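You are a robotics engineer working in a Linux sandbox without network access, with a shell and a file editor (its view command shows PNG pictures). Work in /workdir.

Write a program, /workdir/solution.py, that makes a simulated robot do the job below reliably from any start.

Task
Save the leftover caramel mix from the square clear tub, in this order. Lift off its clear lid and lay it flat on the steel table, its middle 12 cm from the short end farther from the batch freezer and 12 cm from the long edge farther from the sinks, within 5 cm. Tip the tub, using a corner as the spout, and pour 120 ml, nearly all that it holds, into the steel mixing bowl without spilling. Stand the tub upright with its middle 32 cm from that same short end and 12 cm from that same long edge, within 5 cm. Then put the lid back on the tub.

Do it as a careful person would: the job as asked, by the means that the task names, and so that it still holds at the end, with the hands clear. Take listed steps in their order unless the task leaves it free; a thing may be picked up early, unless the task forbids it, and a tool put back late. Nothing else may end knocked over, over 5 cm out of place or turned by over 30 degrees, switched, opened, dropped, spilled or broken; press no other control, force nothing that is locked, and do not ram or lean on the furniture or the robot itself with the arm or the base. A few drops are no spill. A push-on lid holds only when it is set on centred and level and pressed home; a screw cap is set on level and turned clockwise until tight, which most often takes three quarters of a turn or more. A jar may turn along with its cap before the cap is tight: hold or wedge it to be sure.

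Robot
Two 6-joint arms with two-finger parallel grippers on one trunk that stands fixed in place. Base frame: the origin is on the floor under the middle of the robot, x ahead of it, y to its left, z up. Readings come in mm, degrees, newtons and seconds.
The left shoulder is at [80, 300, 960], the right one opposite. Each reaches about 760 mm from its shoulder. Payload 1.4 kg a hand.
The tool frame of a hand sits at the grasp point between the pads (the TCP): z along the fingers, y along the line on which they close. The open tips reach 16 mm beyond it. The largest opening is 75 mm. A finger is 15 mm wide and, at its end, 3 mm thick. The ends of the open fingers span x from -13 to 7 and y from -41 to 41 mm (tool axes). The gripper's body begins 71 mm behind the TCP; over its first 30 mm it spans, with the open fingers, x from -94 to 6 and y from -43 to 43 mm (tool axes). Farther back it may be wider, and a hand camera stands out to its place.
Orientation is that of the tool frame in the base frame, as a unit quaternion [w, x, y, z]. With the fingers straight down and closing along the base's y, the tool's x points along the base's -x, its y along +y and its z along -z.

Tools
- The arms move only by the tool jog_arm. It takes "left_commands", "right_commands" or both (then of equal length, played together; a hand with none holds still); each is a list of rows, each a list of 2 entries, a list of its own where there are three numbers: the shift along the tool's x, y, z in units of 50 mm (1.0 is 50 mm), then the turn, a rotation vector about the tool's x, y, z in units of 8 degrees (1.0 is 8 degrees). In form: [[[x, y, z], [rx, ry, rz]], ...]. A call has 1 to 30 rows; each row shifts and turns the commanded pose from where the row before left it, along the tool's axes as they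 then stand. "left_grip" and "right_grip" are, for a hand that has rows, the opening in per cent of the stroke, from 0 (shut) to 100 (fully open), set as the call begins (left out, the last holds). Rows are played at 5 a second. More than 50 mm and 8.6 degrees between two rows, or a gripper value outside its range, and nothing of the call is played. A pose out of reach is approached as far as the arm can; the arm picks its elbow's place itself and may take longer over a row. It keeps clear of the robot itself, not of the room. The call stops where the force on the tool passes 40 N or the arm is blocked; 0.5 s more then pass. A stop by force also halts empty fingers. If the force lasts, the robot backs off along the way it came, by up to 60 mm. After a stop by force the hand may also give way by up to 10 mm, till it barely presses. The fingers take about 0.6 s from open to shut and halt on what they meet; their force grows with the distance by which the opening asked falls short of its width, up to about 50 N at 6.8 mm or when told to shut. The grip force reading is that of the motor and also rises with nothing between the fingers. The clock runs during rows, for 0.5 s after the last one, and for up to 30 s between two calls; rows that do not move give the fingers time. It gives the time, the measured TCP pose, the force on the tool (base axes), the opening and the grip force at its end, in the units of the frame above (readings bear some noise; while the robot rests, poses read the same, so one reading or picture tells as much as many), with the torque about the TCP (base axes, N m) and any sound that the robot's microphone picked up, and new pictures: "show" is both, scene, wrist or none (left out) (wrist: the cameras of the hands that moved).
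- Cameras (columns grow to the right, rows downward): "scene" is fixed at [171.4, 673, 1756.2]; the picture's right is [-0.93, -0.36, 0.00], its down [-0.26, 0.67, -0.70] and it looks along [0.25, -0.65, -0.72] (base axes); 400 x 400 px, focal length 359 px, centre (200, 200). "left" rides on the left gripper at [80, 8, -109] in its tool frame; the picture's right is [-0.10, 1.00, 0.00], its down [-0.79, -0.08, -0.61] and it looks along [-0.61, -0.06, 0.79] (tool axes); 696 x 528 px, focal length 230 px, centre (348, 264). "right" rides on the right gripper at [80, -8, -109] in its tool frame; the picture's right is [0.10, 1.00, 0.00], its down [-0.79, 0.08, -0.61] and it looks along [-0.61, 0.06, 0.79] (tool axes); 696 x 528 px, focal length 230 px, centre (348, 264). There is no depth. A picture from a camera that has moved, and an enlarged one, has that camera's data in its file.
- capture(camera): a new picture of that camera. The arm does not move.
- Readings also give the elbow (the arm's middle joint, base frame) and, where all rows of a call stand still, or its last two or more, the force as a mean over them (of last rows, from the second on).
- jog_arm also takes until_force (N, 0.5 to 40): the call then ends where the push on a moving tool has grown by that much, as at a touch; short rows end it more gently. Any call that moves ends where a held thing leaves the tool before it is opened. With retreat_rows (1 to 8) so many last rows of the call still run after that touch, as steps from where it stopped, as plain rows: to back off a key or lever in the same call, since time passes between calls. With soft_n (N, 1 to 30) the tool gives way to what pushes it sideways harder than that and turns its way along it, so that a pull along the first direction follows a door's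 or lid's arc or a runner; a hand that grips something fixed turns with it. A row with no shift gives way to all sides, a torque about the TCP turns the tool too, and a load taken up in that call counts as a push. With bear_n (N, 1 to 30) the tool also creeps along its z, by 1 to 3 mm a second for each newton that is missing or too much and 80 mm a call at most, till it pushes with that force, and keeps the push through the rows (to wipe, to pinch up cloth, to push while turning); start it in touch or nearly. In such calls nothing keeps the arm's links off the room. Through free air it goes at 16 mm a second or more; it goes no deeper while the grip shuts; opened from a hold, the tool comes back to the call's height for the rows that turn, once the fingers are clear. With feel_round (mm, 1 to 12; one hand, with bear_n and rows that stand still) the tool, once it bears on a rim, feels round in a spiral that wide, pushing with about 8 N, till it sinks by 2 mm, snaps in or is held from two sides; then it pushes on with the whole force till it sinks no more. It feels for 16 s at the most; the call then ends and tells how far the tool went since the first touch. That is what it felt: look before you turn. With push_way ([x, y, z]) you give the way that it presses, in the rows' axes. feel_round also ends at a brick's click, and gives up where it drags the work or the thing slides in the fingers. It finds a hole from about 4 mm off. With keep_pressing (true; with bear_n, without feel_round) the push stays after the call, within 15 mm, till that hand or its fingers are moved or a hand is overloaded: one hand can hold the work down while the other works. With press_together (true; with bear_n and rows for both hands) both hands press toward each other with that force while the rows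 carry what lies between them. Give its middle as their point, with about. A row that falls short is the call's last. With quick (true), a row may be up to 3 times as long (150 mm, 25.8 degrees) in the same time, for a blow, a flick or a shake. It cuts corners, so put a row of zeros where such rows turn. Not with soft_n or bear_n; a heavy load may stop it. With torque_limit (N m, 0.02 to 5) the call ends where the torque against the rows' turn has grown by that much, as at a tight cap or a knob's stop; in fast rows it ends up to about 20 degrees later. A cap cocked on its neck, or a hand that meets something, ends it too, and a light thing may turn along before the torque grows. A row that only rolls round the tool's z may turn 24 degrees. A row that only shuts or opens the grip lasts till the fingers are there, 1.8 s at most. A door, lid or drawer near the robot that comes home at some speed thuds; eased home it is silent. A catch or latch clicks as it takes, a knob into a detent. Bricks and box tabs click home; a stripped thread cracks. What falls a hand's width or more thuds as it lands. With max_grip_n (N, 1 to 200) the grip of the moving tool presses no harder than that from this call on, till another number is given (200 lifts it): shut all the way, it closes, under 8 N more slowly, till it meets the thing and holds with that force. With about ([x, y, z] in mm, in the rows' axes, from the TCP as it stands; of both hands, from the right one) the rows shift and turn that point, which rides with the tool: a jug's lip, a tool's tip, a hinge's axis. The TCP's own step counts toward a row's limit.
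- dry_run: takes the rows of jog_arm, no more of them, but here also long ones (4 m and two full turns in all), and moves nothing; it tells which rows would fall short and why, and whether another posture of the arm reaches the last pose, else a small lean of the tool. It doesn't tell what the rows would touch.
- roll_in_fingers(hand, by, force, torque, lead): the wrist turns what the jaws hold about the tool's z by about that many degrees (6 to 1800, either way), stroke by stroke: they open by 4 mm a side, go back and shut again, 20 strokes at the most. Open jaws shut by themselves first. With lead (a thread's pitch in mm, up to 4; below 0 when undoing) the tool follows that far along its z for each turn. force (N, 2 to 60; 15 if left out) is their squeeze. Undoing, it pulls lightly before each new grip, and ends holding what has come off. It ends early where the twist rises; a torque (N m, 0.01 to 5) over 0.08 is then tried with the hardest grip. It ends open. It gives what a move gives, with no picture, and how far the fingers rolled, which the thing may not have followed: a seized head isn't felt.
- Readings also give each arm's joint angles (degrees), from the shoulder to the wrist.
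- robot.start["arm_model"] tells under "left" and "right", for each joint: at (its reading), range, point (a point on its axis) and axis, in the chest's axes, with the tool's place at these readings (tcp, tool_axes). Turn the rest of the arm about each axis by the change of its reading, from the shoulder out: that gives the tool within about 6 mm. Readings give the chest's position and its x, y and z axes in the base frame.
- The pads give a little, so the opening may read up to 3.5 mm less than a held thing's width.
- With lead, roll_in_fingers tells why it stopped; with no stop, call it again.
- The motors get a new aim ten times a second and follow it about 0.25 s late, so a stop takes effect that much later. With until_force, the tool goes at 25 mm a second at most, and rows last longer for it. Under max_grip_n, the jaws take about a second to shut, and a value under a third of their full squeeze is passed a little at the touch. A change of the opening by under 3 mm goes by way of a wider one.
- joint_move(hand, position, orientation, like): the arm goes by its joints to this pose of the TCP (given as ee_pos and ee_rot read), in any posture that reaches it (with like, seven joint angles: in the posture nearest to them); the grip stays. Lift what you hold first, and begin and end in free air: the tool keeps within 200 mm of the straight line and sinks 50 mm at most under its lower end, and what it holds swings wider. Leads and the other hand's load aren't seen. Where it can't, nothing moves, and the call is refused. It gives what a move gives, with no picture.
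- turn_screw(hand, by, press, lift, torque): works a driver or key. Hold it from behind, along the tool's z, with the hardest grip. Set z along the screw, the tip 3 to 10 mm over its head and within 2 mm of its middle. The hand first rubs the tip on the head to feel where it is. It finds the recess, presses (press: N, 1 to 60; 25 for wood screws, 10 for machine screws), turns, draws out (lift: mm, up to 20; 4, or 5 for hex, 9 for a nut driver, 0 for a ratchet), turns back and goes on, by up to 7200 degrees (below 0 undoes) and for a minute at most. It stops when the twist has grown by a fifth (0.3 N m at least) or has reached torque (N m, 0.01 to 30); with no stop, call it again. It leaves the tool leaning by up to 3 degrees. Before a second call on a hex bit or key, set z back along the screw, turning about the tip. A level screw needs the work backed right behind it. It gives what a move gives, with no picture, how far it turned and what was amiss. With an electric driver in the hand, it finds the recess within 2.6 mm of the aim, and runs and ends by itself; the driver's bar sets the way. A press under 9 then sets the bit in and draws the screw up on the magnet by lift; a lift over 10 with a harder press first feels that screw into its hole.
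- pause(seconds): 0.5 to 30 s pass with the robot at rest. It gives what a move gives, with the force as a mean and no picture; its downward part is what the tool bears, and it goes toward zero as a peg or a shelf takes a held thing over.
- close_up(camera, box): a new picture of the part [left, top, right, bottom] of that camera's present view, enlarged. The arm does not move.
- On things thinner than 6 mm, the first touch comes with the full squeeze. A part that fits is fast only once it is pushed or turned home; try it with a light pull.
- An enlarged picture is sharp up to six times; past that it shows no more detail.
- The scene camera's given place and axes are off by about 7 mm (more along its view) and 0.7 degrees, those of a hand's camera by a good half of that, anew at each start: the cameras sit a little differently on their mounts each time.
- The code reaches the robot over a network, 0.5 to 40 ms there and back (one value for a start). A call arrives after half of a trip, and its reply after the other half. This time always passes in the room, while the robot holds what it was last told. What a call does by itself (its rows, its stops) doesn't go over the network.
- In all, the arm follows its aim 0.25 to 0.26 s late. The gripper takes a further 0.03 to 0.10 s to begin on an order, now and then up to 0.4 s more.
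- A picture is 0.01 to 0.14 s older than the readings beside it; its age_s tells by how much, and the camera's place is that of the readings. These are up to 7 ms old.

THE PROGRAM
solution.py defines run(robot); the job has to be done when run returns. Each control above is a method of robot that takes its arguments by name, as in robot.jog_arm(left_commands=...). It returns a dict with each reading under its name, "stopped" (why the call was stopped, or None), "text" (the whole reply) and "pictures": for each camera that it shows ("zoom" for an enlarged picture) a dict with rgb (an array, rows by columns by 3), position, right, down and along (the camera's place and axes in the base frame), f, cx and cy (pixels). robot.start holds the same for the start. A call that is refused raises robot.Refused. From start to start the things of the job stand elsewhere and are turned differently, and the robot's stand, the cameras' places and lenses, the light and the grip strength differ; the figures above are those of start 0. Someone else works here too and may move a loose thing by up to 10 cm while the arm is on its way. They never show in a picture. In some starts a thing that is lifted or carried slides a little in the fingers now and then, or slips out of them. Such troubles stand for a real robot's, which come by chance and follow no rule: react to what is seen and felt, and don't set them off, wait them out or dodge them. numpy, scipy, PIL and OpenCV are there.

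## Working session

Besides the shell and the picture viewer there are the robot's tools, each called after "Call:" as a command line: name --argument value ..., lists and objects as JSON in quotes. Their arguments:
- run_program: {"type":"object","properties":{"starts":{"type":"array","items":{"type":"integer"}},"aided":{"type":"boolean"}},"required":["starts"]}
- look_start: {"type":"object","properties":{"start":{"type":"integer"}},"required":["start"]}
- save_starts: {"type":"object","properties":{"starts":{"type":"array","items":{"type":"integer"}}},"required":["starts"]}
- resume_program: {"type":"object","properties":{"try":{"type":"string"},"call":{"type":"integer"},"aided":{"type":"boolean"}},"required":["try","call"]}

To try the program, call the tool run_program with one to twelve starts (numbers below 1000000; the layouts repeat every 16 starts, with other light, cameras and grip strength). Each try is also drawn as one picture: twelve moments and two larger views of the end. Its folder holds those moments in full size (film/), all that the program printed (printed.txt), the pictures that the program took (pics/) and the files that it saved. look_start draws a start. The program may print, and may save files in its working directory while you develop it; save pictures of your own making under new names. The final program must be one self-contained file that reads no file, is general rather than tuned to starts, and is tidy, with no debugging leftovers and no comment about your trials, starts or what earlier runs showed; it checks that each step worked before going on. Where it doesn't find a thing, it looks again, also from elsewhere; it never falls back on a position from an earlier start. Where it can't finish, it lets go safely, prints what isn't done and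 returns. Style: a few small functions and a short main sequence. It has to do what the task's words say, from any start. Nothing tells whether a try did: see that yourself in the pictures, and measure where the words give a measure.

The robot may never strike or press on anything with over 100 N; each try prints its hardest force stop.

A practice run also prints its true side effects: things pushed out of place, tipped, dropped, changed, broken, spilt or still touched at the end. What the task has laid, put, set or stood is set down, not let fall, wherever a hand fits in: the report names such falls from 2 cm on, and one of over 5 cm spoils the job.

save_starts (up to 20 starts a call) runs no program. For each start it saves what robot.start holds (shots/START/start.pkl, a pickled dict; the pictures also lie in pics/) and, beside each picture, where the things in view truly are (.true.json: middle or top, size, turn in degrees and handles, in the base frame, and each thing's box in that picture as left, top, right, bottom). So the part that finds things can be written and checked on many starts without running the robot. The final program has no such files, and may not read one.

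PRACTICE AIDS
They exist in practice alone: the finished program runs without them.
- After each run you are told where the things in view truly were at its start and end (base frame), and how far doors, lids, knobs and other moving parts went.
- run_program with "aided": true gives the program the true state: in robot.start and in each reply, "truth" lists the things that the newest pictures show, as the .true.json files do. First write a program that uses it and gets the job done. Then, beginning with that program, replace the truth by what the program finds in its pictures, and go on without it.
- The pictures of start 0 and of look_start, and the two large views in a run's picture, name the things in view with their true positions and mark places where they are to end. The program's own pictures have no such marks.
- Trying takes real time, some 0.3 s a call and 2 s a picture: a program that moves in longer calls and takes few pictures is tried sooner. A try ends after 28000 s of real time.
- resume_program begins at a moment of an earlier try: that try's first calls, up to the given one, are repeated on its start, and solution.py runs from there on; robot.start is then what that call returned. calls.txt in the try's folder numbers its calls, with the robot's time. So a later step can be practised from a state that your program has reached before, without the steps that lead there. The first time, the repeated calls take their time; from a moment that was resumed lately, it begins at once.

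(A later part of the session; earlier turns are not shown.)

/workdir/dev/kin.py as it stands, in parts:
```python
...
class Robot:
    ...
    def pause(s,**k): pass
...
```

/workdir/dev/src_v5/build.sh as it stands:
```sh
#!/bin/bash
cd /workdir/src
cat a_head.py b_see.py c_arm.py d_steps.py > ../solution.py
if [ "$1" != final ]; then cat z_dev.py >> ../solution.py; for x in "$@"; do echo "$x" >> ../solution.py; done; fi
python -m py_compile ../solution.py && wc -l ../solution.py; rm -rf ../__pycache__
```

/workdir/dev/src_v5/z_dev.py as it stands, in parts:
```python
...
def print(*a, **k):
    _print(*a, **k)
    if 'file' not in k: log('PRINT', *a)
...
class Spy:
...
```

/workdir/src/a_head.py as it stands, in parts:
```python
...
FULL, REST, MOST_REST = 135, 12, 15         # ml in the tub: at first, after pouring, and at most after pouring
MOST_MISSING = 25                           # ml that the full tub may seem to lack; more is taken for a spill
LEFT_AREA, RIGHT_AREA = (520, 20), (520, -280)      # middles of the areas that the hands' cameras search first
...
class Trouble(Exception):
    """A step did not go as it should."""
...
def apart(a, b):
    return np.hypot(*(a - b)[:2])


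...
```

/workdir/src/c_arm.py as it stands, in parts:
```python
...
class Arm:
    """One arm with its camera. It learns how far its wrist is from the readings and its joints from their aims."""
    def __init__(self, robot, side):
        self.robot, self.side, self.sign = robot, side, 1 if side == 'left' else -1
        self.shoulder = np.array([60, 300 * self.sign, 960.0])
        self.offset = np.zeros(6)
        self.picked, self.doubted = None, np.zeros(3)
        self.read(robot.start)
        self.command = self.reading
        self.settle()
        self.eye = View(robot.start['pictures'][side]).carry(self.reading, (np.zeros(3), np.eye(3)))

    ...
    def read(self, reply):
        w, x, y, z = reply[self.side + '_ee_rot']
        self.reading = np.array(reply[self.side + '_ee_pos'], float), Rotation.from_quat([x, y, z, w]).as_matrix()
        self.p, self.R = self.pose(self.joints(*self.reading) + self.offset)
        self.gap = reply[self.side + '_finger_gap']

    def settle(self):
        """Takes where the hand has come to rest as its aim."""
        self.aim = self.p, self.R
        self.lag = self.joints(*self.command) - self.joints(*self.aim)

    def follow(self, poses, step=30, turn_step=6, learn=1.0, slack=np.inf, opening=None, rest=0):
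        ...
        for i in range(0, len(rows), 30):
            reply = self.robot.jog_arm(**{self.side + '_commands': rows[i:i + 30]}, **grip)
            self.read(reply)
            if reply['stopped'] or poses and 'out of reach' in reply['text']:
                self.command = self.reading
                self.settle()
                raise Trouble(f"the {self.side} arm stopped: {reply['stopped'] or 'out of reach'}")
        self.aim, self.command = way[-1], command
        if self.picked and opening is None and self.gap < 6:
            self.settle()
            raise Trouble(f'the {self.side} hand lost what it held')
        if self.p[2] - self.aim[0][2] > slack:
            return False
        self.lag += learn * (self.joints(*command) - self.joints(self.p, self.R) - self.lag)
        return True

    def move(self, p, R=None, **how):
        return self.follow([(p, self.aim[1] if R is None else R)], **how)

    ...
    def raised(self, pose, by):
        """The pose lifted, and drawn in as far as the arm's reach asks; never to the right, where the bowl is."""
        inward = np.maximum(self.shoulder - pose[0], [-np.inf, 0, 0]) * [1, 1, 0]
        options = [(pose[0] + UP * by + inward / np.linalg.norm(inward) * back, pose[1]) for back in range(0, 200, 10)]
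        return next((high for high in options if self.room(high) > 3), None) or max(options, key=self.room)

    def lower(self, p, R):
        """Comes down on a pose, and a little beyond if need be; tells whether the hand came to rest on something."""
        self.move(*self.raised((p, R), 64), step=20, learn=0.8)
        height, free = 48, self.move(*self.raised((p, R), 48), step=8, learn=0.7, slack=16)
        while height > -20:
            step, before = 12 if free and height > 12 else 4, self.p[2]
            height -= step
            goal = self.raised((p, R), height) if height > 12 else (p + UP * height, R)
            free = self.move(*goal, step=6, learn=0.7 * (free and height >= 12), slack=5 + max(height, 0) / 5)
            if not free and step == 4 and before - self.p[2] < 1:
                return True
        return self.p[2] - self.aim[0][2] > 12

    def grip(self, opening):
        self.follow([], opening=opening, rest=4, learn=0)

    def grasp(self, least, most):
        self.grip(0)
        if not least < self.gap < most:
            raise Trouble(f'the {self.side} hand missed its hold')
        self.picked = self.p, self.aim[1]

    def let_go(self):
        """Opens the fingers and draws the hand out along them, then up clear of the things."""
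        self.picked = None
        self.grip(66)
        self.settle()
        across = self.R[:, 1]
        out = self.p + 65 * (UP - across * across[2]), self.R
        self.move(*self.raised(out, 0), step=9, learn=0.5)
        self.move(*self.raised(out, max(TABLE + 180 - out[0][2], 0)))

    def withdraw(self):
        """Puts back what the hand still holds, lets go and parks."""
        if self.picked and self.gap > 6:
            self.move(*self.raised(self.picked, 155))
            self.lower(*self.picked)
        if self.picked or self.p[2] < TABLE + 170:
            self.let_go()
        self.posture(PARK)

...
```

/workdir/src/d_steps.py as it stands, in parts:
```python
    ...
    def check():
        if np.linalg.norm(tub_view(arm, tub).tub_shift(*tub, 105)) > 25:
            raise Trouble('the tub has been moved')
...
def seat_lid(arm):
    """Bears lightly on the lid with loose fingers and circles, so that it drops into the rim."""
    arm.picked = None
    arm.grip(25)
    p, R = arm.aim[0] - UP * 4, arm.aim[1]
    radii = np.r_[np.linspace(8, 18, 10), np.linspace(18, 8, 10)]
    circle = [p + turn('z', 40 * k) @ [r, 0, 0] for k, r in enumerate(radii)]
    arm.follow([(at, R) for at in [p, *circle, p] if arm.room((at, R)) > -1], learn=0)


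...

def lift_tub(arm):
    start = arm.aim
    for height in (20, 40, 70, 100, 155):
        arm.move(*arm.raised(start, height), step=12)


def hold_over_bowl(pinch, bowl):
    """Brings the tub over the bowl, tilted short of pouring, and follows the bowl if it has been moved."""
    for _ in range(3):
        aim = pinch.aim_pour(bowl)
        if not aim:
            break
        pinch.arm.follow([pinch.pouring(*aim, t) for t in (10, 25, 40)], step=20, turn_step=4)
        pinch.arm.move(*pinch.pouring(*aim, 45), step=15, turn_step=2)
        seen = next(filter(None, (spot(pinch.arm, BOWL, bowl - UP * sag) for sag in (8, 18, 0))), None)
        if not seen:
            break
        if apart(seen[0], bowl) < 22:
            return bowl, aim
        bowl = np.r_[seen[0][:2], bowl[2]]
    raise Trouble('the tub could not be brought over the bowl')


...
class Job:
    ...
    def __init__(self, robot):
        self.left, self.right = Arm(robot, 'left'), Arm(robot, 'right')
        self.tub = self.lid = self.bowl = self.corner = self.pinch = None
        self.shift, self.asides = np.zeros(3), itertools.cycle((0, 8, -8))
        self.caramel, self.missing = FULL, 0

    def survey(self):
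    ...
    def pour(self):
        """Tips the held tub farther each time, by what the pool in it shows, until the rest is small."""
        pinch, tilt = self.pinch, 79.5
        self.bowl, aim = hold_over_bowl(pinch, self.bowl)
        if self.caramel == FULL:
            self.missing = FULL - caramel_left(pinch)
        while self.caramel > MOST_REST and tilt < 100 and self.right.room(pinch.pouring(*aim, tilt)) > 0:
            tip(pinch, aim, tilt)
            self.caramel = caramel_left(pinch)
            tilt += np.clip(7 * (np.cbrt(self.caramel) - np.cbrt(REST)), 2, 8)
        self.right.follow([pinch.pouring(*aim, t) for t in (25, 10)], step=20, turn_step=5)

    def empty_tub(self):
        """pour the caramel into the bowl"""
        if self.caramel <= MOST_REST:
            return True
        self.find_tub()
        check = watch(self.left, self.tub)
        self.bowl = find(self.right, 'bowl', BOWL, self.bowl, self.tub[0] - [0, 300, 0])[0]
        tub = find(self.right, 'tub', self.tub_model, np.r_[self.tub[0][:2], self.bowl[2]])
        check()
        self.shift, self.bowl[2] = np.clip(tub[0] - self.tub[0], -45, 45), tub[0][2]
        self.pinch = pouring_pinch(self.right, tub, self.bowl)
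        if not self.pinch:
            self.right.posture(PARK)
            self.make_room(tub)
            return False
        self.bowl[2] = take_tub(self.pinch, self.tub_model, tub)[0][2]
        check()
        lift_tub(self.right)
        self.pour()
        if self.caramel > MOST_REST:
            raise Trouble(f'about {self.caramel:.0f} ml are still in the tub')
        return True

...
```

```bash
cd /workdir && grep -n "picked" src/*.py && python3 - <<'EOF'
def edit(p,*pairs):
    s=open(p).read()
    for a,b in pairs:
        assert s.count(a)==1,a
        s=s.replace(a,b)
    open(p,'w').write(s)
edit('src/c_arm.py',
("        self.picked, self.doubted = None, np.zeros(3)\n","        self.picked, self.width, self.doubted = None, None, np.zeros(3)\n"),
("""        if self.picked and opening is None and self.gap < 6:
            self.settle()
            raise Trouble(f'the {self.side} hand lost what it held')
""","""        if self.width and abs(self.gap - self.width) > 2:
            self.width = None
            self.settle()
            raise Trouble(f'what the {self.side} hand held has slipped')
"""),
("""        self.move(*self.raised((p, R), 64), step=20, learn=0.8)
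        height, free = 48, self.move(*self.raised((p, R), 48), step=8, learn=0.7, slack=16)
""","""        height = np.clip((self.p[2] - p[2]) // 12 * 12 - 24, 0, 48)
        self.move(*self.raised((p, R), height + 16), step=20, learn=0.8)
        free = self.move(*self.raised((p, R), height), step=8, learn=0.7, slack=16)
"""),
("        self.picked = self.p, self.aim[1]\n","        self.picked, self.width = (self.p, self.aim[1]), self.gap\n"),
("""        self.picked = None
        self.grip(66)
""","""        self.picked = self.width = None
        self.grip(66)
"""),
("""        if self.picked and self.gap > 6:
            self.move(*self.raised(self.picked, 155))
            self.lower(*self.picked)
""","""        if self.picked and self.gap > 2:
            if apart(self.p, self.picked[0]) > 50:
                self.move(*self.raised(self.picked, 155))
            self.lower(*self.picked)
"""))
edit('src/d_steps.py',
("""    arm.picked = None
    arm.grip(25)
""","""    arm.picked = arm.width = None
    arm.grip(25)
"""),
("""    start = arm.aim
    for height in (20, 40, 70, 100, 155):
        arm.move(*arm.raised(start, height), step=12)
""","""    \"\"\"Lifts in even steps, however far the arm sags; the hold is checked after each.\"\"\"
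    start = arm.aim
    for _ in range(16):
        height = arm.p[2] - start[0][2] + 22
        if height < 145:
            arm.move(*arm.raised(start, height), step=15)
    arm.move(*arm.raised(start, 155), step=15)
"""),
("        self.caramel, self.missing = FULL, 0\n","        self.caramel, self.missing, self.lifts = FULL, 0, 0\n"),
("        if self.caramel == FULL:\n","        if self.lifts > 1 and self.caramel == FULL:\n"),
("""        check()
        lift_tub(self.right)
""","""        check()
        self.lifts += 1
        lift_tub(self.right)
"""))
edit('src/a_head.py',("# ml that the full tub may seem to lack; more is taken for a spill","# ml that a tub may seem to lack after a slip; more is a spill"))
EOF
cat >> src/z_dev.py <<'EOF'
def lift_test(robot):
    spy = Spy(robot); start = dict(robot.start if 'right_ee_pos' in robot.start else robot.pause(seconds=0.5))
    start['pictures'] = robot.capture(camera='right')['pictures']; spy.start = start
    arm = Arm(spy, 'right'); arm.picked, arm.width = (arm.p, arm.R), arm.gap
    try: lift_tub(arm); arm.robot.pause(seconds=1); arm.move(*arm.aim); print('lifted')
    except Trouble as t: print(t)
    print('at', (arm.p - arm.picked[0]).round(), 'gap', arm.gap)
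    for _ in range(3):
        try: arm.withdraw(); break
        except Trouble as t: print('again', t)
EOF
src/build.sh "run = lift_test"
```

```text
src/c_arm.py:21:        self.picked, self.doubted = None, np.zeros(3)
src/c_arm.py:89:        if self.picked and opening is None and self.gap < 6:
src/c_arm.py:137:        self.picked = self.p, self.aim[1]
src/c_arm.py:141:        self.picked = None
src/c_arm.py:151:        if self.picked and self.gap > 6:
src/c_arm.py:152:            self.move(*self.raised(self.picked, 155))
src/c_arm.py:153:            self.lower(*self.picked)
src/c_arm.py:154:        if self.picked or self.p[2] < TABLE + 170:
src/d_steps.py:131:    arm.picked = None
src/d_steps.py:431:        if self.right.picked:
src/d_steps.py:468:                if self.left.picked or self.right.picked:
src/d_steps.py:474:        for arm in sorted((self.left, self.right), key=lambda arm: not arm.picked):
1099 ../solution.py
```

Call:
resume_program --try "058_start801" --call 62

```text
start 801: the program ran to its end; ended at 95 s after 13 calls; force stops 0; side effects: none; picture: runs/061_start801/film.png
truly, at the start (base frame, mm): pan lid middle [594.0, 71.0, 996.0], turned -178.0 degrees; prep table front edge top [654.0, -85.0, 890.0], turned -90.0 degrees; clear tub middle [594.0, 71.0, 940.0], turned -178.0 degrees; steel mixing bowl middle [639.0, -260.0, 952.0], turned -83.0 degrees; ice cream scoop middle [825.0, 310.0, 903.0], turned -86.0 degrees
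truly, at the end (base frame, mm): pan lid middle [646.0, 331.0, 899.0], turned 180.0 degrees; prep table front edge top [654.0, -85.0, 890.0], turned -90.0 degrees; clear tub middle [606.0, 59.0, 940.0], turned -178.0 degrees; steel mixing bowl middle [639.0, -260.0, 952.0], turned -83.0 degrees
truly, parts that move: kitchen scale tare button slides from 0 (shut) to 2 (open) mm: -0 at the start, -0 to -0 on the way, -0 at the end
what the right hand held has slipped
at [ 4.  3. 52.] gap 22.2
```

Call:
resume_program --try "058_start805" --call 97

```text
start 805: the program ran to its end; ended at 132 s after 14 calls; force stops 0; side effects: gastro tub tipped; spilled 47 ml or g; gastro tub doesn't lie flat; something was spilt; picture: runs/062_start805/film.png
truly, at the start (base frame, mm): pan lid middle [558.0, 53.0, 996.0], turned 4.0 degrees; prep table front edge top [454.0, -135.0, 890.0], turned -90.0 degrees; clear tub middle [558.0, 53.0, 940.0], turned 4.0 degrees; steel mixing bowl middle [439.0, -251.0, 952.0], turned -7.0 degrees; ice cream scoop middle [625.0, 260.0, 903.0], turned -86.0 degrees
truly, at the end (base frame, mm): pan lid middle [454.0, 302.0, 899.0], turned 0.0 degrees; prep table front edge top [454.0, -135.0, 890.0], turned -90.0 degrees; clear tub middle [574.0, 21.0, 960.0], turned 9.0 degrees; steel mixing bowl middle [439.0, -251.0, 952.0], turned -7.0 degrees
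what the right hand held has slipped
at [ 3.  2. 70.] gap 23.7
```

Call:
resume_program --try "042_start712" --call 141

```text
start 712: the program ran to its end; ended at 183 s after 13 calls; force stops 0; side effects: gastro tub tipped; spilled 65 ml or g; gastro tub doesn't lie flat; something was spilt; picture: runs/063_start712/film.png
truly, at the start (base frame, mm): pan lid middle [614.0, 4.0, 996.0], turned 91.0 degrees; prep table front edge top [604.0, -135.0, 890.0], turned -90.0 degrees; clear tub middle [614.0, 4.0, 940.0], turned 91.0 degrees; steel mixing bowl middle [595.0, -320.0, 952.0], turned -87.0 degrees; ice cream scoop middle [775.0, 260.0, 903.0], turned -86.0 degrees
truly, at the end (base frame, mm): pan lid middle [589.0, 294.0, 899.0], turned 180.0 degrees; prep table front edge top [604.0, -135.0, 890.0], turned -90.0 degrees; clear tub middle [687.0, -147.0, 967.0], turned 180.0 degrees; steel mixing bowl middle [597.0, -330.0, 952.0], turned -95.0 degrees
what the right hand held has slipped
at [  9.   6. 148.] gap 0.0
```

```bash
cd /workdir; for r in 061_start801 062_start805 063_start712; do echo == $r; cut -c1-165 runs/$r/log.txt; done; ls runs/062_start805/film
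```

```text
== 061_start801
[  1  81.1]    r lift_test lift_tub [611.9   1.7 983.1] err [ -4.   -2.9 -18.1] rot [-1.3  1.8  0.3] gap 15.6 room 34
[  2  81.8]    r lift_test lift_tub [611.9   1.7 987. ] err [ -5.8  -4.  -19.3] rot [-1.8  2.4  0. ] gap 15.6 room 34
[  3  82.6]    r lift_test lift_tub [611.9   1.7 989.7] err [ -6.   -5.  -17.9] rot [-2.   2.6 -0. ] gap 15.6 room 33
[  4  83.3]    r lift_test lift_tub [611.9   1.7 993.8] err [-1.7 -1.3 -8.5] rot [-1.2  1.1 -0.1] gap 15.6 room 32
[  5  84.1]    r lift_test lift_tub [ 616.     4.6 1012.8] err [0. 0. 0.] rot [0. 0. 0.] gap 22.2 room 27
[  5  84.1] PRINT what the right hand held has slipped
[  5  84.1] PRINT at [ 4.  3. 52.] gap 22.2
[  6  84.8]    r withdraw lower [ 611.9    1.7 1001.1] err [ 5.5  7.5 24.2] rot [ 3.4 -2.3 -0.1] gap 14.0 room 30
[  7  85.7]    r withdraw lower [611.9   1.7 985.1] err [ 3.8  5.  38. ] rot [ 4.3 -4.3 -0.1] gap 14.0 room 34
[  8  86.5]    r withdraw lower [611.9   1.7 981.1] err [ 5.   6.  41.5] rot [ 4.6 -5.  -0.1] gap 14.0 room 35
[  9  88.2]    r withdraw let_go [611.9   1.7 981.1] err [ 3.9 -1.4 30.3] rot [ 2.2 -3.6 -0.8] gap 66.2 room 35
[ 10  90.1]    r withdraw let_go [ 616.7  -25.5 1063.6] err [  1.    5.3 -10.9] rot [0.1 0.3 0.4] gap 66.2 room 27
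[ 11  90.9]    r withdraw let_go [ 616.7  -25.5 1070. ] err [-0.3  2.5 -6.8] rot [ 0.  -0.1  0.4] gap 66.2 room 25
[ 12  94.6]    r lift_test withdraw [ 259.7 -264.8 1186.6] err [-2.7 -2.9 10. ] rot [ 0.1 -1.4 -0.2] gap 66.2 room 6
== 062_start805
[  1 118.2]    r lift_test lift_tub [576.3  -8.8 987.9] err [ -1.8  -2.5 -19.1] rot [-0.9  1.3 -0.2] gap 15.1 room 51
[  2 118.9]    r lift_test lift_tub [576.3  -8.8 990.8] err [ -5.8  -4.3 -17.6] rot [-2.1  3.  -0.1] gap 15.1 room 50
[  3 119.6]    r lift_test lift_tub [576.3  -8.8 995.2] err [ -5.6  -3.9 -20.8] rot [-2.2  2.8 -0. ] gap 15.1 room 49
[  4 120.3]    r lift_test lift_tub [576.3  -8.8 996.4] err [ -3.6  -3.1 -11.1] rot [-1.5  1.7 -0.2] gap 15.1 room 49
[  5 121.0]    r lift_test lift_tub [ 576.3   -8.8 1007.3] err [ 0.1 -0.7  0.6] rot [-0.3 -0.2  0.1] gap 15.1 room 47
[  6 122.0]    r lift_test lift_tub [ 579.5   -6.5 1035.9] err [0. 0. 0.] rot [0. 0. 0.] gap 23.7 room 43
[  6 122.0] PRINT what the right hand held has slipped
[  6 122.0] PRINT at [ 3.  2. 70.] gap 23.7
[  7 122.7]    r withdraw lower [ 576.3   -8.8 1017.9] err [ 4.3  8.3 47.3] rot [ 4.7 -4.5  0.3] gap 3.7 room 45
[  8 123.6]    r withdraw lower [ 576.3   -8.8 1001.9] err [10.4 10.1 59.1] rot [ 5.6 -7.9  0.2] gap 3.7 room 48
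[  9 124.3]    r withdraw lower [576.3  -8.8 997.9] err [11.1  9.8 63. ] rot [ 5.8 -8.3  0. ] gap 3.7 room 49
[ 10 126.0]    r withdraw let_go [576.3  -8.8 997.9] err [ 7.6  9.5 48.3] rot [ 4.9 -6.6  0.5] gap 66.6 room 49
[ 11 128.0]    r withdraw let_go [ 587.2  -24.9 1098.4] err [ -2.9  -4.5 -36.4] rot [-3.   4.5 -0.6] gap 66.5 room 39
[ 12 128.7]    r withdraw let_go [ 587.2  -24.9 1098.4] err [ -0.7  -1.8 -21.8] rot [-1.8  2.8 -0.2] gap 66.5 room 39
[ 13 132.4]    r lift_test withdraw [ 259.7 -264.8 1186.6] err [-0.7  6.4  7.7] rot [ 0.5 -1.8 -0.1] gap 66.5 room 6
== 063_start712
[  1 169.9]    r lift_test lift_tub [ 559.8 -107.5  993.3] err [ -2.   -1.3 -17.8] rot [-0.8  1.5  0. ] gap 15.2 room 62
[  2 170.6]    r lift_test lift_tub [ 559.8 -107.5  997.5] err [ -5.   -3.  -17.9] rot [-1.4  2.9 -0. ] gap 15.2 room 62
[  3 171.3]    r lift_test lift_tub [ 559.8 -107.5 1001.6] err [ -7.2  -4.  -19.2] rot [-2.1  3.2  0.3] gap 15.2 room 62
[  4 172.0]    r lift_test lift_tub [ 559.8 -107.5 1004.4] err [-4.3 -3.  -4.9] rot [-1.2  1.6  0.5] gap 15.2 room 62
[  5 173.0]    r lift_test lift_tub [ 559.8 -107.5 1021.5] err [-1.2  1.1  0.1] rot [-0.4  0.2  0.2] gap 15.2 room 62
[  6 173.9]    r lift_test lift_tub [ 559.8 -107.5 1043.6] err [-0.1  0.7 -1.7] rot [-0. -0.  0.] gap 15.2 room 57
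[  7 174.8]    r lift_test lift_tub [ 559.8 -107.5 1063.9] err [-0.7  0.9 -0.2] rot [-0.1  0.  -0.1] gap 15.2 room 52
[  8 175.8]    r lift_test lift_tub [ 568.7 -101.2 1119. ] err [0. 0. 0.] rot [0. 0. 0.] gap 0.0 room 45
[  8 175.8] PRINT what the right hand held has slipped
[  8 175.8] PRINT at [  9.   6. 148.] gap 0.0
[  9 177.5]    r withdraw let_go [ 568.7 -101.2 1119. ] err [-0.1 -1.1 16.7] rot [ 1.5 -2.5 -0.1] gap 65.7 room 45
[ 10 179.4]    r withdraw let_go [ 558.9 -130.7 1180.7] err [ 1.3  1.  -0.4] rot [ 0.7 -0.5 -0.9] gap 65.7 room 36
[ 11 180.1]    r withdraw let_go [ 558.9 -130.7 1180.7] err [ 1.4  0.5 -0.6] rot [ 0.4 -0.6 -0.5] gap 65.7 room 36
[ 12 183.1]    r lift_test withdraw [ 259.7 -264.8 1186.6] err [-5.4 -0.1  4.7] rot [ 0.1 -1.3  0.4] gap 65.7 room 6
00_0s.png
01_11s.png
02_23s.png
03_34s.png
04_47s.png
05_58s.png
06_71s.png
07_81s.png
08_93s.png
09_107s.png
10_120s.png
11_132s.png
```

View /workdir/runs/062_start805/film.png

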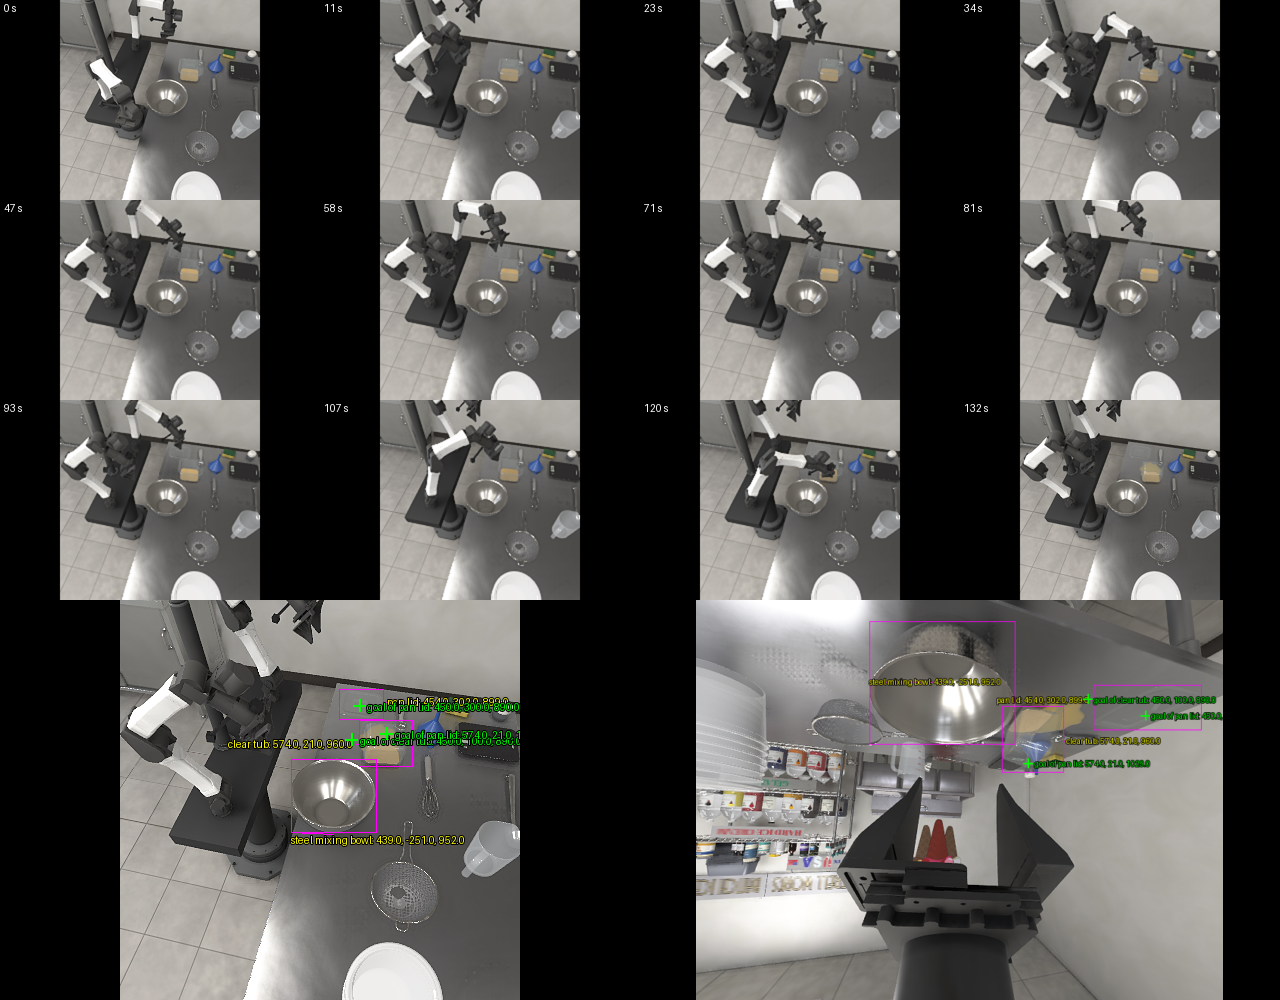

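```bash
cd /workdir && python3 - <<'EOF'
def edit(p,*pairs):
    s=open(p).read()
    for a,b in pairs:
        assert s.count(a)==1,a
        s=s.replace(a,b)
    open(p,'w').write(s)
edit('src/c_arm.py',
("""        height = np.clip((self.p[2] - p[2]) // 12 * 12 - 24, 0, 48)
        self.move(*self.raised((p, R), height + 16), step=20, learn=0.8)
        free = self.move(*self.raised((p, R), height), step=8, learn=0.7, slack=16)
""","""        self.move(*self.raised((p, R), 64), step=20, learn=0.8)
        height, free = 48, self.move(*self.raised((p, R), 48), step=8, learn=0.7, slack=16)
"""),
("""            if apart(self.p, self.picked[0]) > 50:
                self.move(*self.raised(self.picked, 155))
""","""            self.move(*self.raised(self.picked, 155))
"""))
edit('src/d_steps.py',
("""    \"\"\"Lifts in even steps, however far the arm sags; the hold is checked after each.\"\"\"
    start = arm.aim
    for _ in range(16):
        height = arm.p[2] - start[0][2] + 22
        if height < 145:
            arm.move(*arm.raised(start, height), step=15)
    arm.move(*arm.raised(start, 155), step=15)
""","""    \"\"\"Lifts step by step. If the hold gives way, the hand goes straight back down before the tub can tip over.\"\"\"
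    start, unloaded = arm.aim, arm.lag.copy()
    try:
        for height in (20, 40, 70, 100, 155):
            arm.move(*arm.raised(start, height), step=12)
    except Trouble:
        if arm.gap > 2 and not arm.width:
            arm.lag = unloaded
            arm.move(*start, step=200, turn_step=30, learn=0)
            arm.let_go()
        raise
"""))
edit('src/z_dev.py',("    print('at', (arm.p - arm.picked[0]).round(), 'gap', arm.gap)\n",""))
EOF
src/build.sh "run = lift_test"; for r in 024_start103 026_start217 032_start423; do awk '$1>52 && $1<105{printf "%s:%s:%s ",$1,$2,substr($4,1,3)}' runs/$r/calls.txt; echo; echo; done
```

```text
1100 ../solution.py
53:64.2:clo 54:67.5:jog 55:67.6:clo 56:68.3:clo 57:71.5:jog 58:71.6:clo 59:73.5:jog 60:74.6:jog 61:76.4:jog 62:77.1:jog 63:78.8:jog 64:78.9:clo 65:80.3:jog 66:81.2:jog 67:82.4:jog 68:83.5:jog 69:84.3:jog 70:86.0:jog 71:88.0:jog 72:88.7:jog 73:91.8:jog 74:94.0:jog 75:94.0:clo 76:96.8:jog 77:96.8:clo 78:98.7:jog 79:98.7:clo 80:102.0:jog 81:102.0:clo 82:102.8:clo 83:105.8:jog 84:105.8:clo 85:107.8:jog 86:108.9:jog 87:110.7:jog 88:111.4:jog 89:113.1:jog 90:113.2:clo 91:114.5:jog 92:115.5:jog 93:116.6:jog 94:117.8:jog 95:119.3:jog 96:123.8:jog 97:124.9:jog 98:124.9:clo 99:127.3:jog 100:129.2:jog 101:131.2:jog 102:132.5:jog 103:138.1:pau 104:140.2:jog 

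53:68.6:jog 54:68.6:clo 55:71.0:jog 56:71.0:clo 57:73.7:jog 58:73.7:clo 59:74.3:clo 60:77.7:jog 61:80.6:jog 62:80.7:clo 63:82.4:jog 64:83.5:jog 65:85.3:jog 66:86.0:jog 67:87.7:jog 68:89.8:jog 69:91.5:jog 70:93.5:jog 71:94.4:jog 72:96.5:jog 73:96.5:clo 74:100.3:jog 75:100.4:clo 76:102.8:jog 77:102.8:clo 78:105.7:jog 79:105.7:clo 80:106.4:clo 81:108.8:jog 82:108.8:clo 83:110.5:jog 84:111.7:jog 85:113.4:jog 86:114.1:jog 87:116.0:jog 88:116.0:clo 89:117.5:jog 90:118.4:jog 91:119.5:jog 92:120.6:jog 93:121.8:jog 94:123.6:jog 95:125.7:jog 96:126.4:jog 97:129.9:jog 98:131.2:jog 99:134.2:jog 100:134.2:clo 101:137.8:jog 102:137.8:clo 103:139.8:jog 104:139.8:clo 

53:64.7:jog 54:64.7:clo 55:65.4:clo 56:68.4:jog 57:68.5:clo 58:70.4:jog 59:71.5:jog 60:73.2:jog 61:74.0:jog 62:75.7:jog 63:75.7:clo 64:77.1:jog 65:78.0:jog 66:79.2:jog 67:80.9:jog 68:82.8:jog 69:83.5:jog 70:86.9:jog 71:88.2:jog 72:90.4:jog 73:90.4:clo 74:93.1:jog 75:93.1:clo 76:94.8:jog 77:94.9:clo 78:97.9:jog 79:98.0:clo 80:98.5:clo 81:102.0:jog 82:102.0:clo 83:104.0:jog 84:105.1:jog 85:106.8:jog 86:107.5:jog 87:109.3:jog 88:109.3:clo 89:110.6:jog 90:111.6:jog 91:112.8:jog 92:113.9:jog 93:115.4:jog 94:119.8:jog 95:120.9:jog 96:120.9:clo 97:123.2:jog 98:125.1:jog 99:126.9:jog 100:128.4:jog 101:133.9:pau 102:136.1:jog 103:137.2:jog 104:139.7:pau 
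```

Call:
resume_program --try "058_start801" --call 62

```text
start 801: the program ran to its end; ended at 105 s after 21 calls; force stops 0; side effects: none; picture: runs/064_start801/film.png
truly, at the start (base frame, mm): pan lid middle [594.0, 71.0, 996.0], turned -178.0 degrees; prep table front edge top [654.0, -85.0, 890.0], turned -90.0 degrees; clear tub middle [594.0, 71.0, 940.0], turned -178.0 degrees; steel mixing bowl middle [639.0, -260.0, 952.0], turned -83.0 degrees; ice cream scoop middle [825.0, 310.0, 903.0], turned -86.0 degrees
truly, at the end (base frame, mm): pan lid middle [646.0, 331.0, 899.0], turned 180.0 degrees; prep table front edge top [654.0, -85.0, 890.0], turned -90.0 degrees; clear tub middle [602.0, 70.0, 940.0], turned -180.0 degrees; steel mixing bowl middle [639.0, -260.0, 952.0], turned -83.0 degrees
lifted
```

Call:
resume_program --try "058_start805" --call 97

```text
start 805: the program ran to its end; ended at 140 s after 19 calls; force stops 0; side effects: none; picture: runs/065_start805/film.png
truly, at the start (base frame, mm): pan lid middle [558.0, 53.0, 996.0], turned 4.0 degrees; prep table front edge top [454.0, -135.0, 890.0], turned -90.0 degrees; clear tub middle [558.0, 53.0, 940.0], turned 4.0 degrees; steel mixing bowl middle [439.0, -251.0, 952.0], turned -7.0 degrees; ice cream scoop middle [625.0, 260.0, 903.0], turned -86.0 degrees
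truly, at the end (base frame, mm): pan lid middle [454.0, 302.0, 899.0], turned 0.0 degrees; prep table front edge top [454.0, -135.0, 890.0], turned -90.0 degrees; clear tub middle [559.0, 53.0, 940.0], turned 2.0 degrees; steel mixing bowl middle [439.0, -251.0, 952.0], turned -7.0 degrees
lifted
```

Call:
resume_program --try "024_start103" --call 63

```text
start 103: the program ran to its end; ended at 91 s after 9 calls; force stops 0; side effects: none; picture: runs/066_start103/film.png
truly, at the start (base frame, mm): pan lid middle [452.0, 83.0, 996.0], turned 173.0 degrees; prep table front edge top [504.0, -85.0, 890.0], turned -90.0 degrees; clear tub middle [452.0, 83.0, 940.0], turned 173.0 degrees; steel mixing bowl middle [485.0, -267.0, 952.0], turned 95.0 degrees; ice cream scoop middle [675.0, 310.0, 903.0], turned -86.0 degrees
truly, at the end (base frame, mm): pan lid middle [499.0, 349.0, 899.0], turned 180.0 degrees; prep table front edge top [504.0, -85.0, 890.0], turned -90.0 degrees; clear tub middle [479.0, 94.0, 940.0], turned 163.0 degrees; steel mixing bowl middle [485.0, -267.0, 952.0], turned 95.0 degrees
what the right hand held has slipped
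```

```bash
cd /workdir; for r in $(ls -d runs/* | tail -3); do echo == $r; cut -c1-165 $r/log.txt | head -9; done
```

```text
== runs/064_start801
[  1  81.1]    r lift_test lift_tub [611.9   1.7 981.1] err [ -3.9  -2.5 -16.7] rot [-1.1  1.5  0.2] gap 15.6 room 35
[  2  82.0]    r lift_test lift_tub [ 611.9    1.7 1001.1] err [-10.7  -8.6 -28.6] rot [-3.   4.4  0. ] gap 15.6 room 30
[  3  83.2]    r lift_test lift_tub [ 611.9    1.7 1031.1] err [-2.6 -2.8 -8.6] rot [-1.3  1.1 -0.1] gap 15.6 room 22
[  4  84.3]    r lift_test lift_tub [ 611.9    1.7 1061.1] err [-1.1 -1.8  2.6] rot [-0.1 -0.5 -0.1] gap 15.6 room 10
[  5  86.0]    r lift_test lift_tub [ 571.9    1.7 1116.1] err [  2.6   2.7 -18.8] rot [-1.2  1.7  0.6] gap 15.6 room 5
[  7  88.6]    r <module> lift_test [ 571.9    1.7 1116.1] err [-0.9 -0.1  4.3] rot [0.3 0.1 0. ] gap 15.6 room 5
[  7  88.6] PRINT lifted
[  8  89.3]    r lift_test withdraw [ 571.9    1.7 1116.1] err [-1.1 -0.5 -0.6] rot [-0.1  0.3 -0.2] gap 15.6 room 5
[  9  90.9]    r withdraw lower [ 611.9    1.7 1025.1] err [-2.   3.  18.7] rot [ 0.7 -1.3 -0.1] gap 15.6 room 24
== runs/065_start805
[  1 118.1]    r lift_test lift_tub [576.3  -8.8 985.9] err [ -2.3  -1.6 -17.3] rot [-0.9  1.3 -0.2] gap 15.1 room 51
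[  2 119.1]    r lift_test lift_tub [ 576.3   -8.8 1005.9] err [ -9.5  -7.4 -28.9] rot [-3.2  4.7 -0. ] gap 15.1 room 47
[  3 120.2]    r lift_test lift_tub [ 576.3   -8.8 1035.9] err [ -2.3  -3.8 -19.8] rot [-2.3  2.5 -0.4] gap 15.1 room 41
[  4 121.3]    r lift_test lift_tub [ 576.3   -8.8 1065.9] err [-0.7 -0.4  3.7] rot [-0.4 -0.3 -0. ] gap 15.1 room 33
[  5 122.8]    r lift_test lift_tub [ 576.3   -8.8 1120.9] err [-3.8 -1.6 13.2] rot [ 0.4 -1.3  0.3] gap 15.1 room 10
[  7 125.0]    r <module> lift_test [ 576.3   -8.8 1120.9] err [-1.3 -0.6  4.7] rot [ 0.1 -0.3  0.3] gap 15.3 room 10
[  7 125.0] PRINT lifted
[  8 125.8]    r lift_test withdraw [ 576.3   -8.8 1120.9] err [-0.3 -0.1 -1.6] rot [-0.   0.2  0. ] gap 15.3 room 10
[  9 127.3]    r withdraw lower [ 576.3   -8.8 1029.9] err [  1.5   1.4 -17.2] rot [-0.9  1.8  0. ] gap 15.3 room 42
== runs/066_start103
[  1  79.8]    r lift_test lift_tub [445.6  24.3 992.7] err [ -2.1  -1.7 -17.4] rot [-1.1  1.4 -0.2] gap 15.3 room 57
[  2  80.8]    r lift_test lift_tub [ 445.6   24.3 1012.7] err [ -7.6  -7.8 -28.1] rot [-4.1  3.6  0.2] gap 15.6 room 57
[  3  81.9]    r lift_test lift_tub [ 441.9   19.9 1038.5] err [0. 0. 0.] rot [0. 0. 0.] gap 26.6 room 57
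[  4  83.1]    r lift_test lift_tub [445.6  24.3 972.7] err [12.3 20.4 55. ] rot [11.1 -6.3 -1. ] gap 13.7 room 57
[  5  84.8]    r lift_tub let_go [445.6  24.3 972.7] err [-1.9  2.1 -5.7] rot [ 1.   0.4 -0.5] gap 66.0 room 57
[  6  86.8]    r lift_tub let_go [ 440.1    0.  1018.2] err [ -0.4   0.2 -10.1] rot [-1.7  0.6 -0.1] gap 66.0 room 59
[  7  87.7]    r lift_tub let_go [ 440.1    0.  1070. ] err [-0.   0.2 -5.4] rot [-1.   0.6  0.3] gap 66.0 room 59
[  7  87.7] PRINT what the right hand held has slipped
[  8  91.1]    r lift_test withdraw [ 259.7 -264.8 1186.6] err [-3.7 -0.6  3.2] rot [-0.1 -1.1  0.1] gap 66.0 room 6
```

Call:
resume_program --try "036_start614" --call 62

```text
start 614: the program ran to its end; ended at 89 s after 8 calls; force stops 0; side effects: none; picture: runs/067_start614/film.png
truly, at the start (base frame, mm): pan lid middle [430.0, -33.0, 996.0], turned 172.0 degrees; prep table front edge top [454.0, -185.0, 890.0], turned -90.0 degrees; clear tub middle [430.0, -33.0, 940.0], turned 172.0 degrees; steel mixing bowl middle [442.0, -298.0, 952.0], turned -91.0 degrees; ice cream scoop middle [625.0, 210.0, 903.0], turned -86.0 degrees
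truly, at the end (base frame, mm): pan lid middle [457.0, 245.0, 899.0], turned 180.0 degrees; prep table front edge top [454.0, -185.0, 890.0], turned -90.0 degrees; clear tub middle [452.0, -29.0, 940.0], turned 170.0 degrees; steel mixing bowl middle [442.0, -298.0, 952.0], turned -91.0 degrees
what the right hand held has slipped
```

Call:
resume_program --try "032_start423" --call 62

```text
start 423: the program ran to its end; ended at 87 s after 8 calls; force stops 0; side effects: none; picture: runs/068_start423/film.png
truly, at the start (base frame, mm): pan lid middle [452.0, 83.0, 996.0], turned 173.0 degrees; clear tub middle [452.0, 83.0, 940.0], turned 173.0 degrees; steel mixing bowl middle [485.0, -267.0, 952.0], turned 95.0 degrees; ice cream scoop middle [675.0, 310.0, 903.0], turned -86.0 degrees
truly, at the end (base frame, mm): pan lid middle [502.0, 344.0, 899.0], turned 180.0 degrees; prep table front edge top [504.0, -85.0, 890.0], turned -90.0 degrees; clear tub middle [459.0, 60.0, 940.0], turned 165.0 degrees; steel mixing bowl middle [485.0, -267.0, 952.0], turned 95.0 degrees
what the right hand held has slipped
```

Call:
resume_program --try "058_start801" --call 62

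```text
start 801: the program ran to its end; ended at 97 s after 13 calls; force stops 0; side effects: gastro tub tipped; spilled 46 ml or g; gastro tub doesn't lie flat; something was spilt; picture: runs/069_start801/film.png
truly, at the start (base frame, mm): pan lid middle [594.0, 71.0, 996.0], turned -178.0 degrees; prep table front edge top [654.0, -85.0, 890.0], turned -90.0 degrees; clear tub middle [594.0, 71.0, 940.0], turned -178.0 degrees; steel mixing bowl middle [639.0, -260.0, 952.0], turned -83.0 degrees; ice cream scoop middle [825.0, 310.0, 903.0], turned -86.0 degrees
truly, at the end (base frame, mm): pan lid middle [646.0, 331.0, 899.0], turned 180.0 degrees; prep table front edge top [654.0, -85.0, 890.0], turned -90.0 degrees; clear tub middle [585.0, 0.0, 960.0], turned 179.0 degrees; steel mixing bowl middle [639.0, -260.0, 952.0], turned -83.0 degrees
the right arm stopped: stopped in row 3 (right hand): the arm was blocked; the commanded pose is now the measured one
```

Call:
resume_program --try "058_start805" --call 97

```text
start 805: the program ran to its end; ended at 130 s after 9 calls; force stops 0; side effects: none; picture: runs/070_start805/film.png
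truly, at the start (base frame, mm): pan lid middle [558.0, 53.0, 996.0], turned 4.0 degrees; prep table front edge top [454.0, -135.0, 890.0], turned -90.0 degrees; clear tub middle [558.0, 53.0, 940.0], turned 4.0 degrees; steel mixing bowl middle [439.0, -251.0, 952.0], turned -7.0 degrees; ice cream scoop middle [625.0, 260.0, 903.0], turned -86.0 degrees
truly, at the end (base frame, mm): pan lid middle [454.0, 302.0, 899.0], turned 0.0 degrees; prep table front edge top [454.0, -135.0, 890.0], turned -90.0 degrees; clear tub middle [577.0, 19.0, 940.0], turned 11.0 degrees; steel mixing bowl middle [439.0, -251.0, 952.0], turned -7.0 degrees
what the right hand held has slipped
```

```bash
cd /workdir; for r in $(ls -d runs/* | tail -4); do echo == $r; cut -c1-165 $r/log.txt | head -8; done
```

```text
== runs/067_start614
[  1  79.4]    r lift_test lift_tub [431.3 -96.9 980.4] err [ -2.8  -2.3 -16.5] rot [-1.3  1.8 -0. ] gap 15.3 room 50
[  2  80.3]    r lift_test lift_tub [ 431.3  -96.9 1000.4] err [-14.8 -10.3 -26.3] rot [-3.9  5.3  0. ] gap 15.3 room 54
[  3  81.5]    r lift_test lift_tub [ 441.6  -93.3 1064.1] err [0. 0. 0.] rot [0. 0. 0.] gap 0.0 room 61
[  3  81.5] PRINT what the right hand held has slipped
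[  4  83.2]    r withdraw let_go [ 441.6  -93.3 1064.1] err [-0.5  2.   0.4] rot [0.6 0.  0.4] gap 66.1 room 61
[  5  85.2]    r withdraw let_go [ 439.  -116.8 1117. ] err [1.3 4.7 1. ] rot [ 0.9 -0.5 -0.1] gap 66.1 room 65
[  6  85.9]    r withdraw let_go [ 439.  -116.8 1117. ] err [0.7 2.2 2.7] rot [ 0.6 -0.7  0.2] gap 66.1 room 65
[  7  88.7]    r lift_test withdraw [ 259.7 -264.8 1186.6] err [-3.7  2.4 -0.2] rot [-0.2 -0.2 -0.1] gap 66.1 room 6
== runs/068_start423
[  1  76.7]    r lift_test lift_tub [457.1  26.5 996.2] err [ -1.7  -1.5 -15.9] rot [-1.   1.1  0.1] gap 15.7 room 58
[  2  77.7]    r lift_test lift_tub [ 457.1   26.5 1016.2] err [ -7.6  -7.3 -25.6] rot [-4.2  3.7  0.5] gap 15.6 room 58
[  3  78.9]    r lift_test lift_tub [ 458.8   28.8 1073.6] err [0. 0. 0.] rot [0. 0. 0.] gap 0.0 room 58
[  3  78.9] PRINT what the right hand held has slipped
[  4  80.6]    r withdraw let_go [ 458.8   28.8 1073.6] err [1.5 2.6 3.6] rot [ 1.  -0.7 -0.1] gap 65.8 room 58
[  5  82.5]    r withdraw let_go [ 457.3    3.2 1125.6] err [0.3 3.9 0.6] rot [ 0.6 -0.5 -0.2] gap 65.8 room 53
[  6  83.3]    r withdraw let_go [ 457.3    3.2 1125.6] err [-0.3  1.3  2.3] rot [ 0.4 -0.3 -0.3] gap 65.8 room 53
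[  7  86.6]    r lift_test withdraw [ 259.7 -264.8 1186.6] err [-3.7  2.   1.5] rot [ 0.4 -0.8  0. ] gap 65.8 room 6
== runs/069_start801
[  1  81.1]    r lift_test lift_tub [611.9   1.7 981.1] err [ -3.9  -2.6 -16.7] rot [-1.2  1.5  0.3] gap 15.6 room 35
[  2  82.0]    r lift_test lift_tub [ 611.9    1.7 1001.1] err [-12.6  -8.6 -28.6] rot [-3.2  4.8 -0. ] gap 15.6 room 30
[  3  83.2]    r lift_test lift_tub [ 619.6    7.9 1047.8] err [0. 0. 0.] rot [0. 0. 0.] gap 9.0 room 21
[  4  84.8] REPLY right joints allow a turn about the tool's z of: [80.0, -150.0] / stops so far: 1 / stopped in row 3 (right hand): the arm was blocked; the command
[  4  84.8]    r lift_test lift_tub [ 629.9   26.4 1061.7] err [0. 0. 0.] rot [0. 0. 0.] gap 3.7 room 36
[  4  84.8] PRINT the right arm stopped: stopped in row 3 (right hand): the arm was blocked; the commanded pose is now the measured one
[  5  86.0]    r lift_test withdraw [ 571.9    1.7 1116.1] err [ -6.1  -5.2 -33.9] rot [-3.8  5.9  0.2] gap 3.7 room 5
[  6  87.5]    r withdraw lower [ 611.9    1.7 1025.1] err [ 7.   7.2 38.5] rot [ 3.4 -6.5 -0. ] gap 3.1 room 24
== runs/070_start805
[  1 118.1]    r lift_test lift_tub [576.3  -8.8 985.9] err [ -2.3  -1.6 -17.3] rot [-0.9  1.3 -0.2] gap 15.1 room 51
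[  2 119.1]    r lift_test lift_tub [ 576.3   -8.8 1005.9] err [ -4.3  -3.8 -18.3] rot [-2.   2.9 -0. ] gap 16.1 room 47
[  3 120.2]    r lift_test lift_tub [ 576.3   -8.8 1035.9] err [ -6.8  -5.6 -30.2] rot [-3.1  4.   0.2] gap 15.3 room 41
[  4 121.3]    r lift_test lift_tub [ 584.9   -3.8 1110.7] err [0. 0. 0.] rot [0. 0. 0.] gap 0.0 room 31
[  4 121.3] PRINT what the right hand held has slipped
[  5 123.4]    r withdraw let_go [ 584.9   -3.8 1110.7] err [ 0.7 -0.2  0.3] rot [ 0.  -0.2 -0. ] gap 66.0 room 31
[  6 125.4]    r withdraw let_go [ 588.2  -29.5 1163.5] err [-9.7  1.9 20.2] rot [ 1.7 -1.3  0.1] gap 66.0 room 13
[  7 126.1]    r withdraw let_go [ 588.2  -29.5 1163.5] err [-4.8  1.9  8.7] rot [ 0.5 -0.5  0.5] gap 66.0 room 13
```

```bash
cd /workdir && python3 - <<'EOF'
def edit(p,*pairs):
    s=open(p).read()
    for a,b in pairs:
        assert s.count(a)==1,a
        s=s.replace(a,b)
    open(p,'w').write(s)
edit('src/c_arm.py',
("self.picked, self.width, self.doubted = None, None, np.zeros(3)","self.picked, self.width, self.doubted = None, 0, np.zeros(3)"),
("""        if self.width and abs(self.gap - self.width) > 2:
            self.width = None
            self.settle()
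            raise Trouble(f'what the {self.side} hand held has slipped')
""","""        if self.picked and not self.holds():
            self.settle()
            raise Trouble(f'the {self.side} hand lost what it held')
"""),
("""        self.grip(0)
""","""        \"\"\"Squeezes fully, but does not shut: fingers that caught a slipping tub by its thin rim would tip it over.\"\"\"
        self.grip(8)
"""),
("""    def let_go(self):
""","""    def holds(self):
        return self.picked and abs(self.gap - self.width) < 4

    def let_go(self):
"""),
("        self.picked = self.width = None\n","        self.picked = None\n"),
("        if self.picked and self.gap > 2:\n","        if self.holds():\n"))
s=open('src/d_steps.py').read()
i,j=s.index("def lift_tub(arm):"),s.index("def hold_over_bowl")
s=s[:i]+"""def lift_tub(arm):
    start = arm.aim
    for height in (20, 40, 70, 100, 155):
        arm.move(*arm.raised(start, height), step=12)


"""+s[j:]
s=s.replace("arm.picked = arm.width = None","arm.picked = None")
open('src/d_steps.py','w').write(s)
edit('src/z_dev.py',("arm.picked, arm.width = (arm.p, arm.R), arm.gap","arm.grasp(10, 22); print('gap', arm.gap, 'force', spy.pause(seconds=0.5)['right_grasp_force'])"))
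EOF
src/build.sh final && cp solution.py dev/final_g.py && diff dev/final_e.py solution.py; awk 'length>120' solution.py | wc -l; src/build.sh "run = lift_test"
```

```text
944 ../solution.py
20a21
> MOST_MISSING = 25                           # ml that a tub may seem to lack after a slip; more is a spill
269c270
<         self.picked, self.doubted = None, np.zeros(3)
---
>         self.picked, self.width, self.doubted = None, 0, np.zeros(3)
337c338
<         if self.picked and opening is None and self.gap < 6:
---
>         if self.picked and not self.holds():
376c377
<         return False
---
>         return self.p[2] - self.aim[0][2] > 12
382c383,384
<         self.grip(0)
---
>         """Squeezes fully, but does not shut: fingers that caught a slipping tub by its thin rim would tip it over."""
>         self.grip(8)
385c387,390
<         self.picked = self.p, self.aim[1]
---
>         self.picked, self.width = (self.p, self.aim[1]), self.gap
> 
>     def holds(self):
>         return self.picked and abs(self.gap - self.width) < 4
399c404
<         if self.picked and self.gap > 6:
---
>         if self.holds():
756c761,762
<         self.shift, self.caramel, self.asides = np.zeros(3), FULL, itertools.cycle((0, 8, -8))
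---
>         self.shift, self.asides = np.zeros(3), itertools.cycle((0, 8, -8))
>         self.caramel, self.missing, self.lifts = FULL, 0, 0
837a844,845
>         if self.lifts > 1 and self.caramel == FULL:
>             self.missing = FULL - caramel_left(pinch)
860a869
>         self.lifts += 1
932c941,944
<     print('Not done: ' + '; '.join(step.__doc__ for step in steps) if steps else 'Done.')
---
>     undone = [step.__doc__ for step in steps]
>     if job.missing > MOST_MISSING:
>         undone.append(f'pour all 120 ml: about {job.missing:.0f} ml seemed to be missing from the tub')
>     print('Not done: ' + '; '.join(undone) if undone else 'Done.')
0
1095 ../solution.py
```

Call:
resume_program --try "058_start801" --call 62

```text
start 801: the program ran to its end; ended at 105 s after 21 calls; force stops 0; side effects: none; picture: runs/071_start801/film.png
truly, at the start (base frame, mm): pan lid middle [594.0, 71.0, 996.0], turned -178.0 degrees; prep table front edge top [654.0, -85.0, 890.0], turned -90.0 degrees; clear tub middle [594.0, 71.0, 940.0], turned -178.0 degrees; steel mixing bowl middle [639.0, -260.0, 952.0], turned -83.0 degrees; ice cream scoop middle [825.0, 310.0, 903.0], turned -86.0 degrees
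truly, at the end (base frame, mm): pan lid middle [646.0, 331.0, 899.0], turned 180.0 degrees; prep table front edge top [654.0, -85.0, 890.0], turned -90.0 degrees; clear tub middle [606.0, 72.0, 940.0], turned -179.0 degrees; steel mixing bowl middle [639.0, -260.0, 952.0], turned -83.0 degrees
gap 15.6 force 54.8
lifted
```

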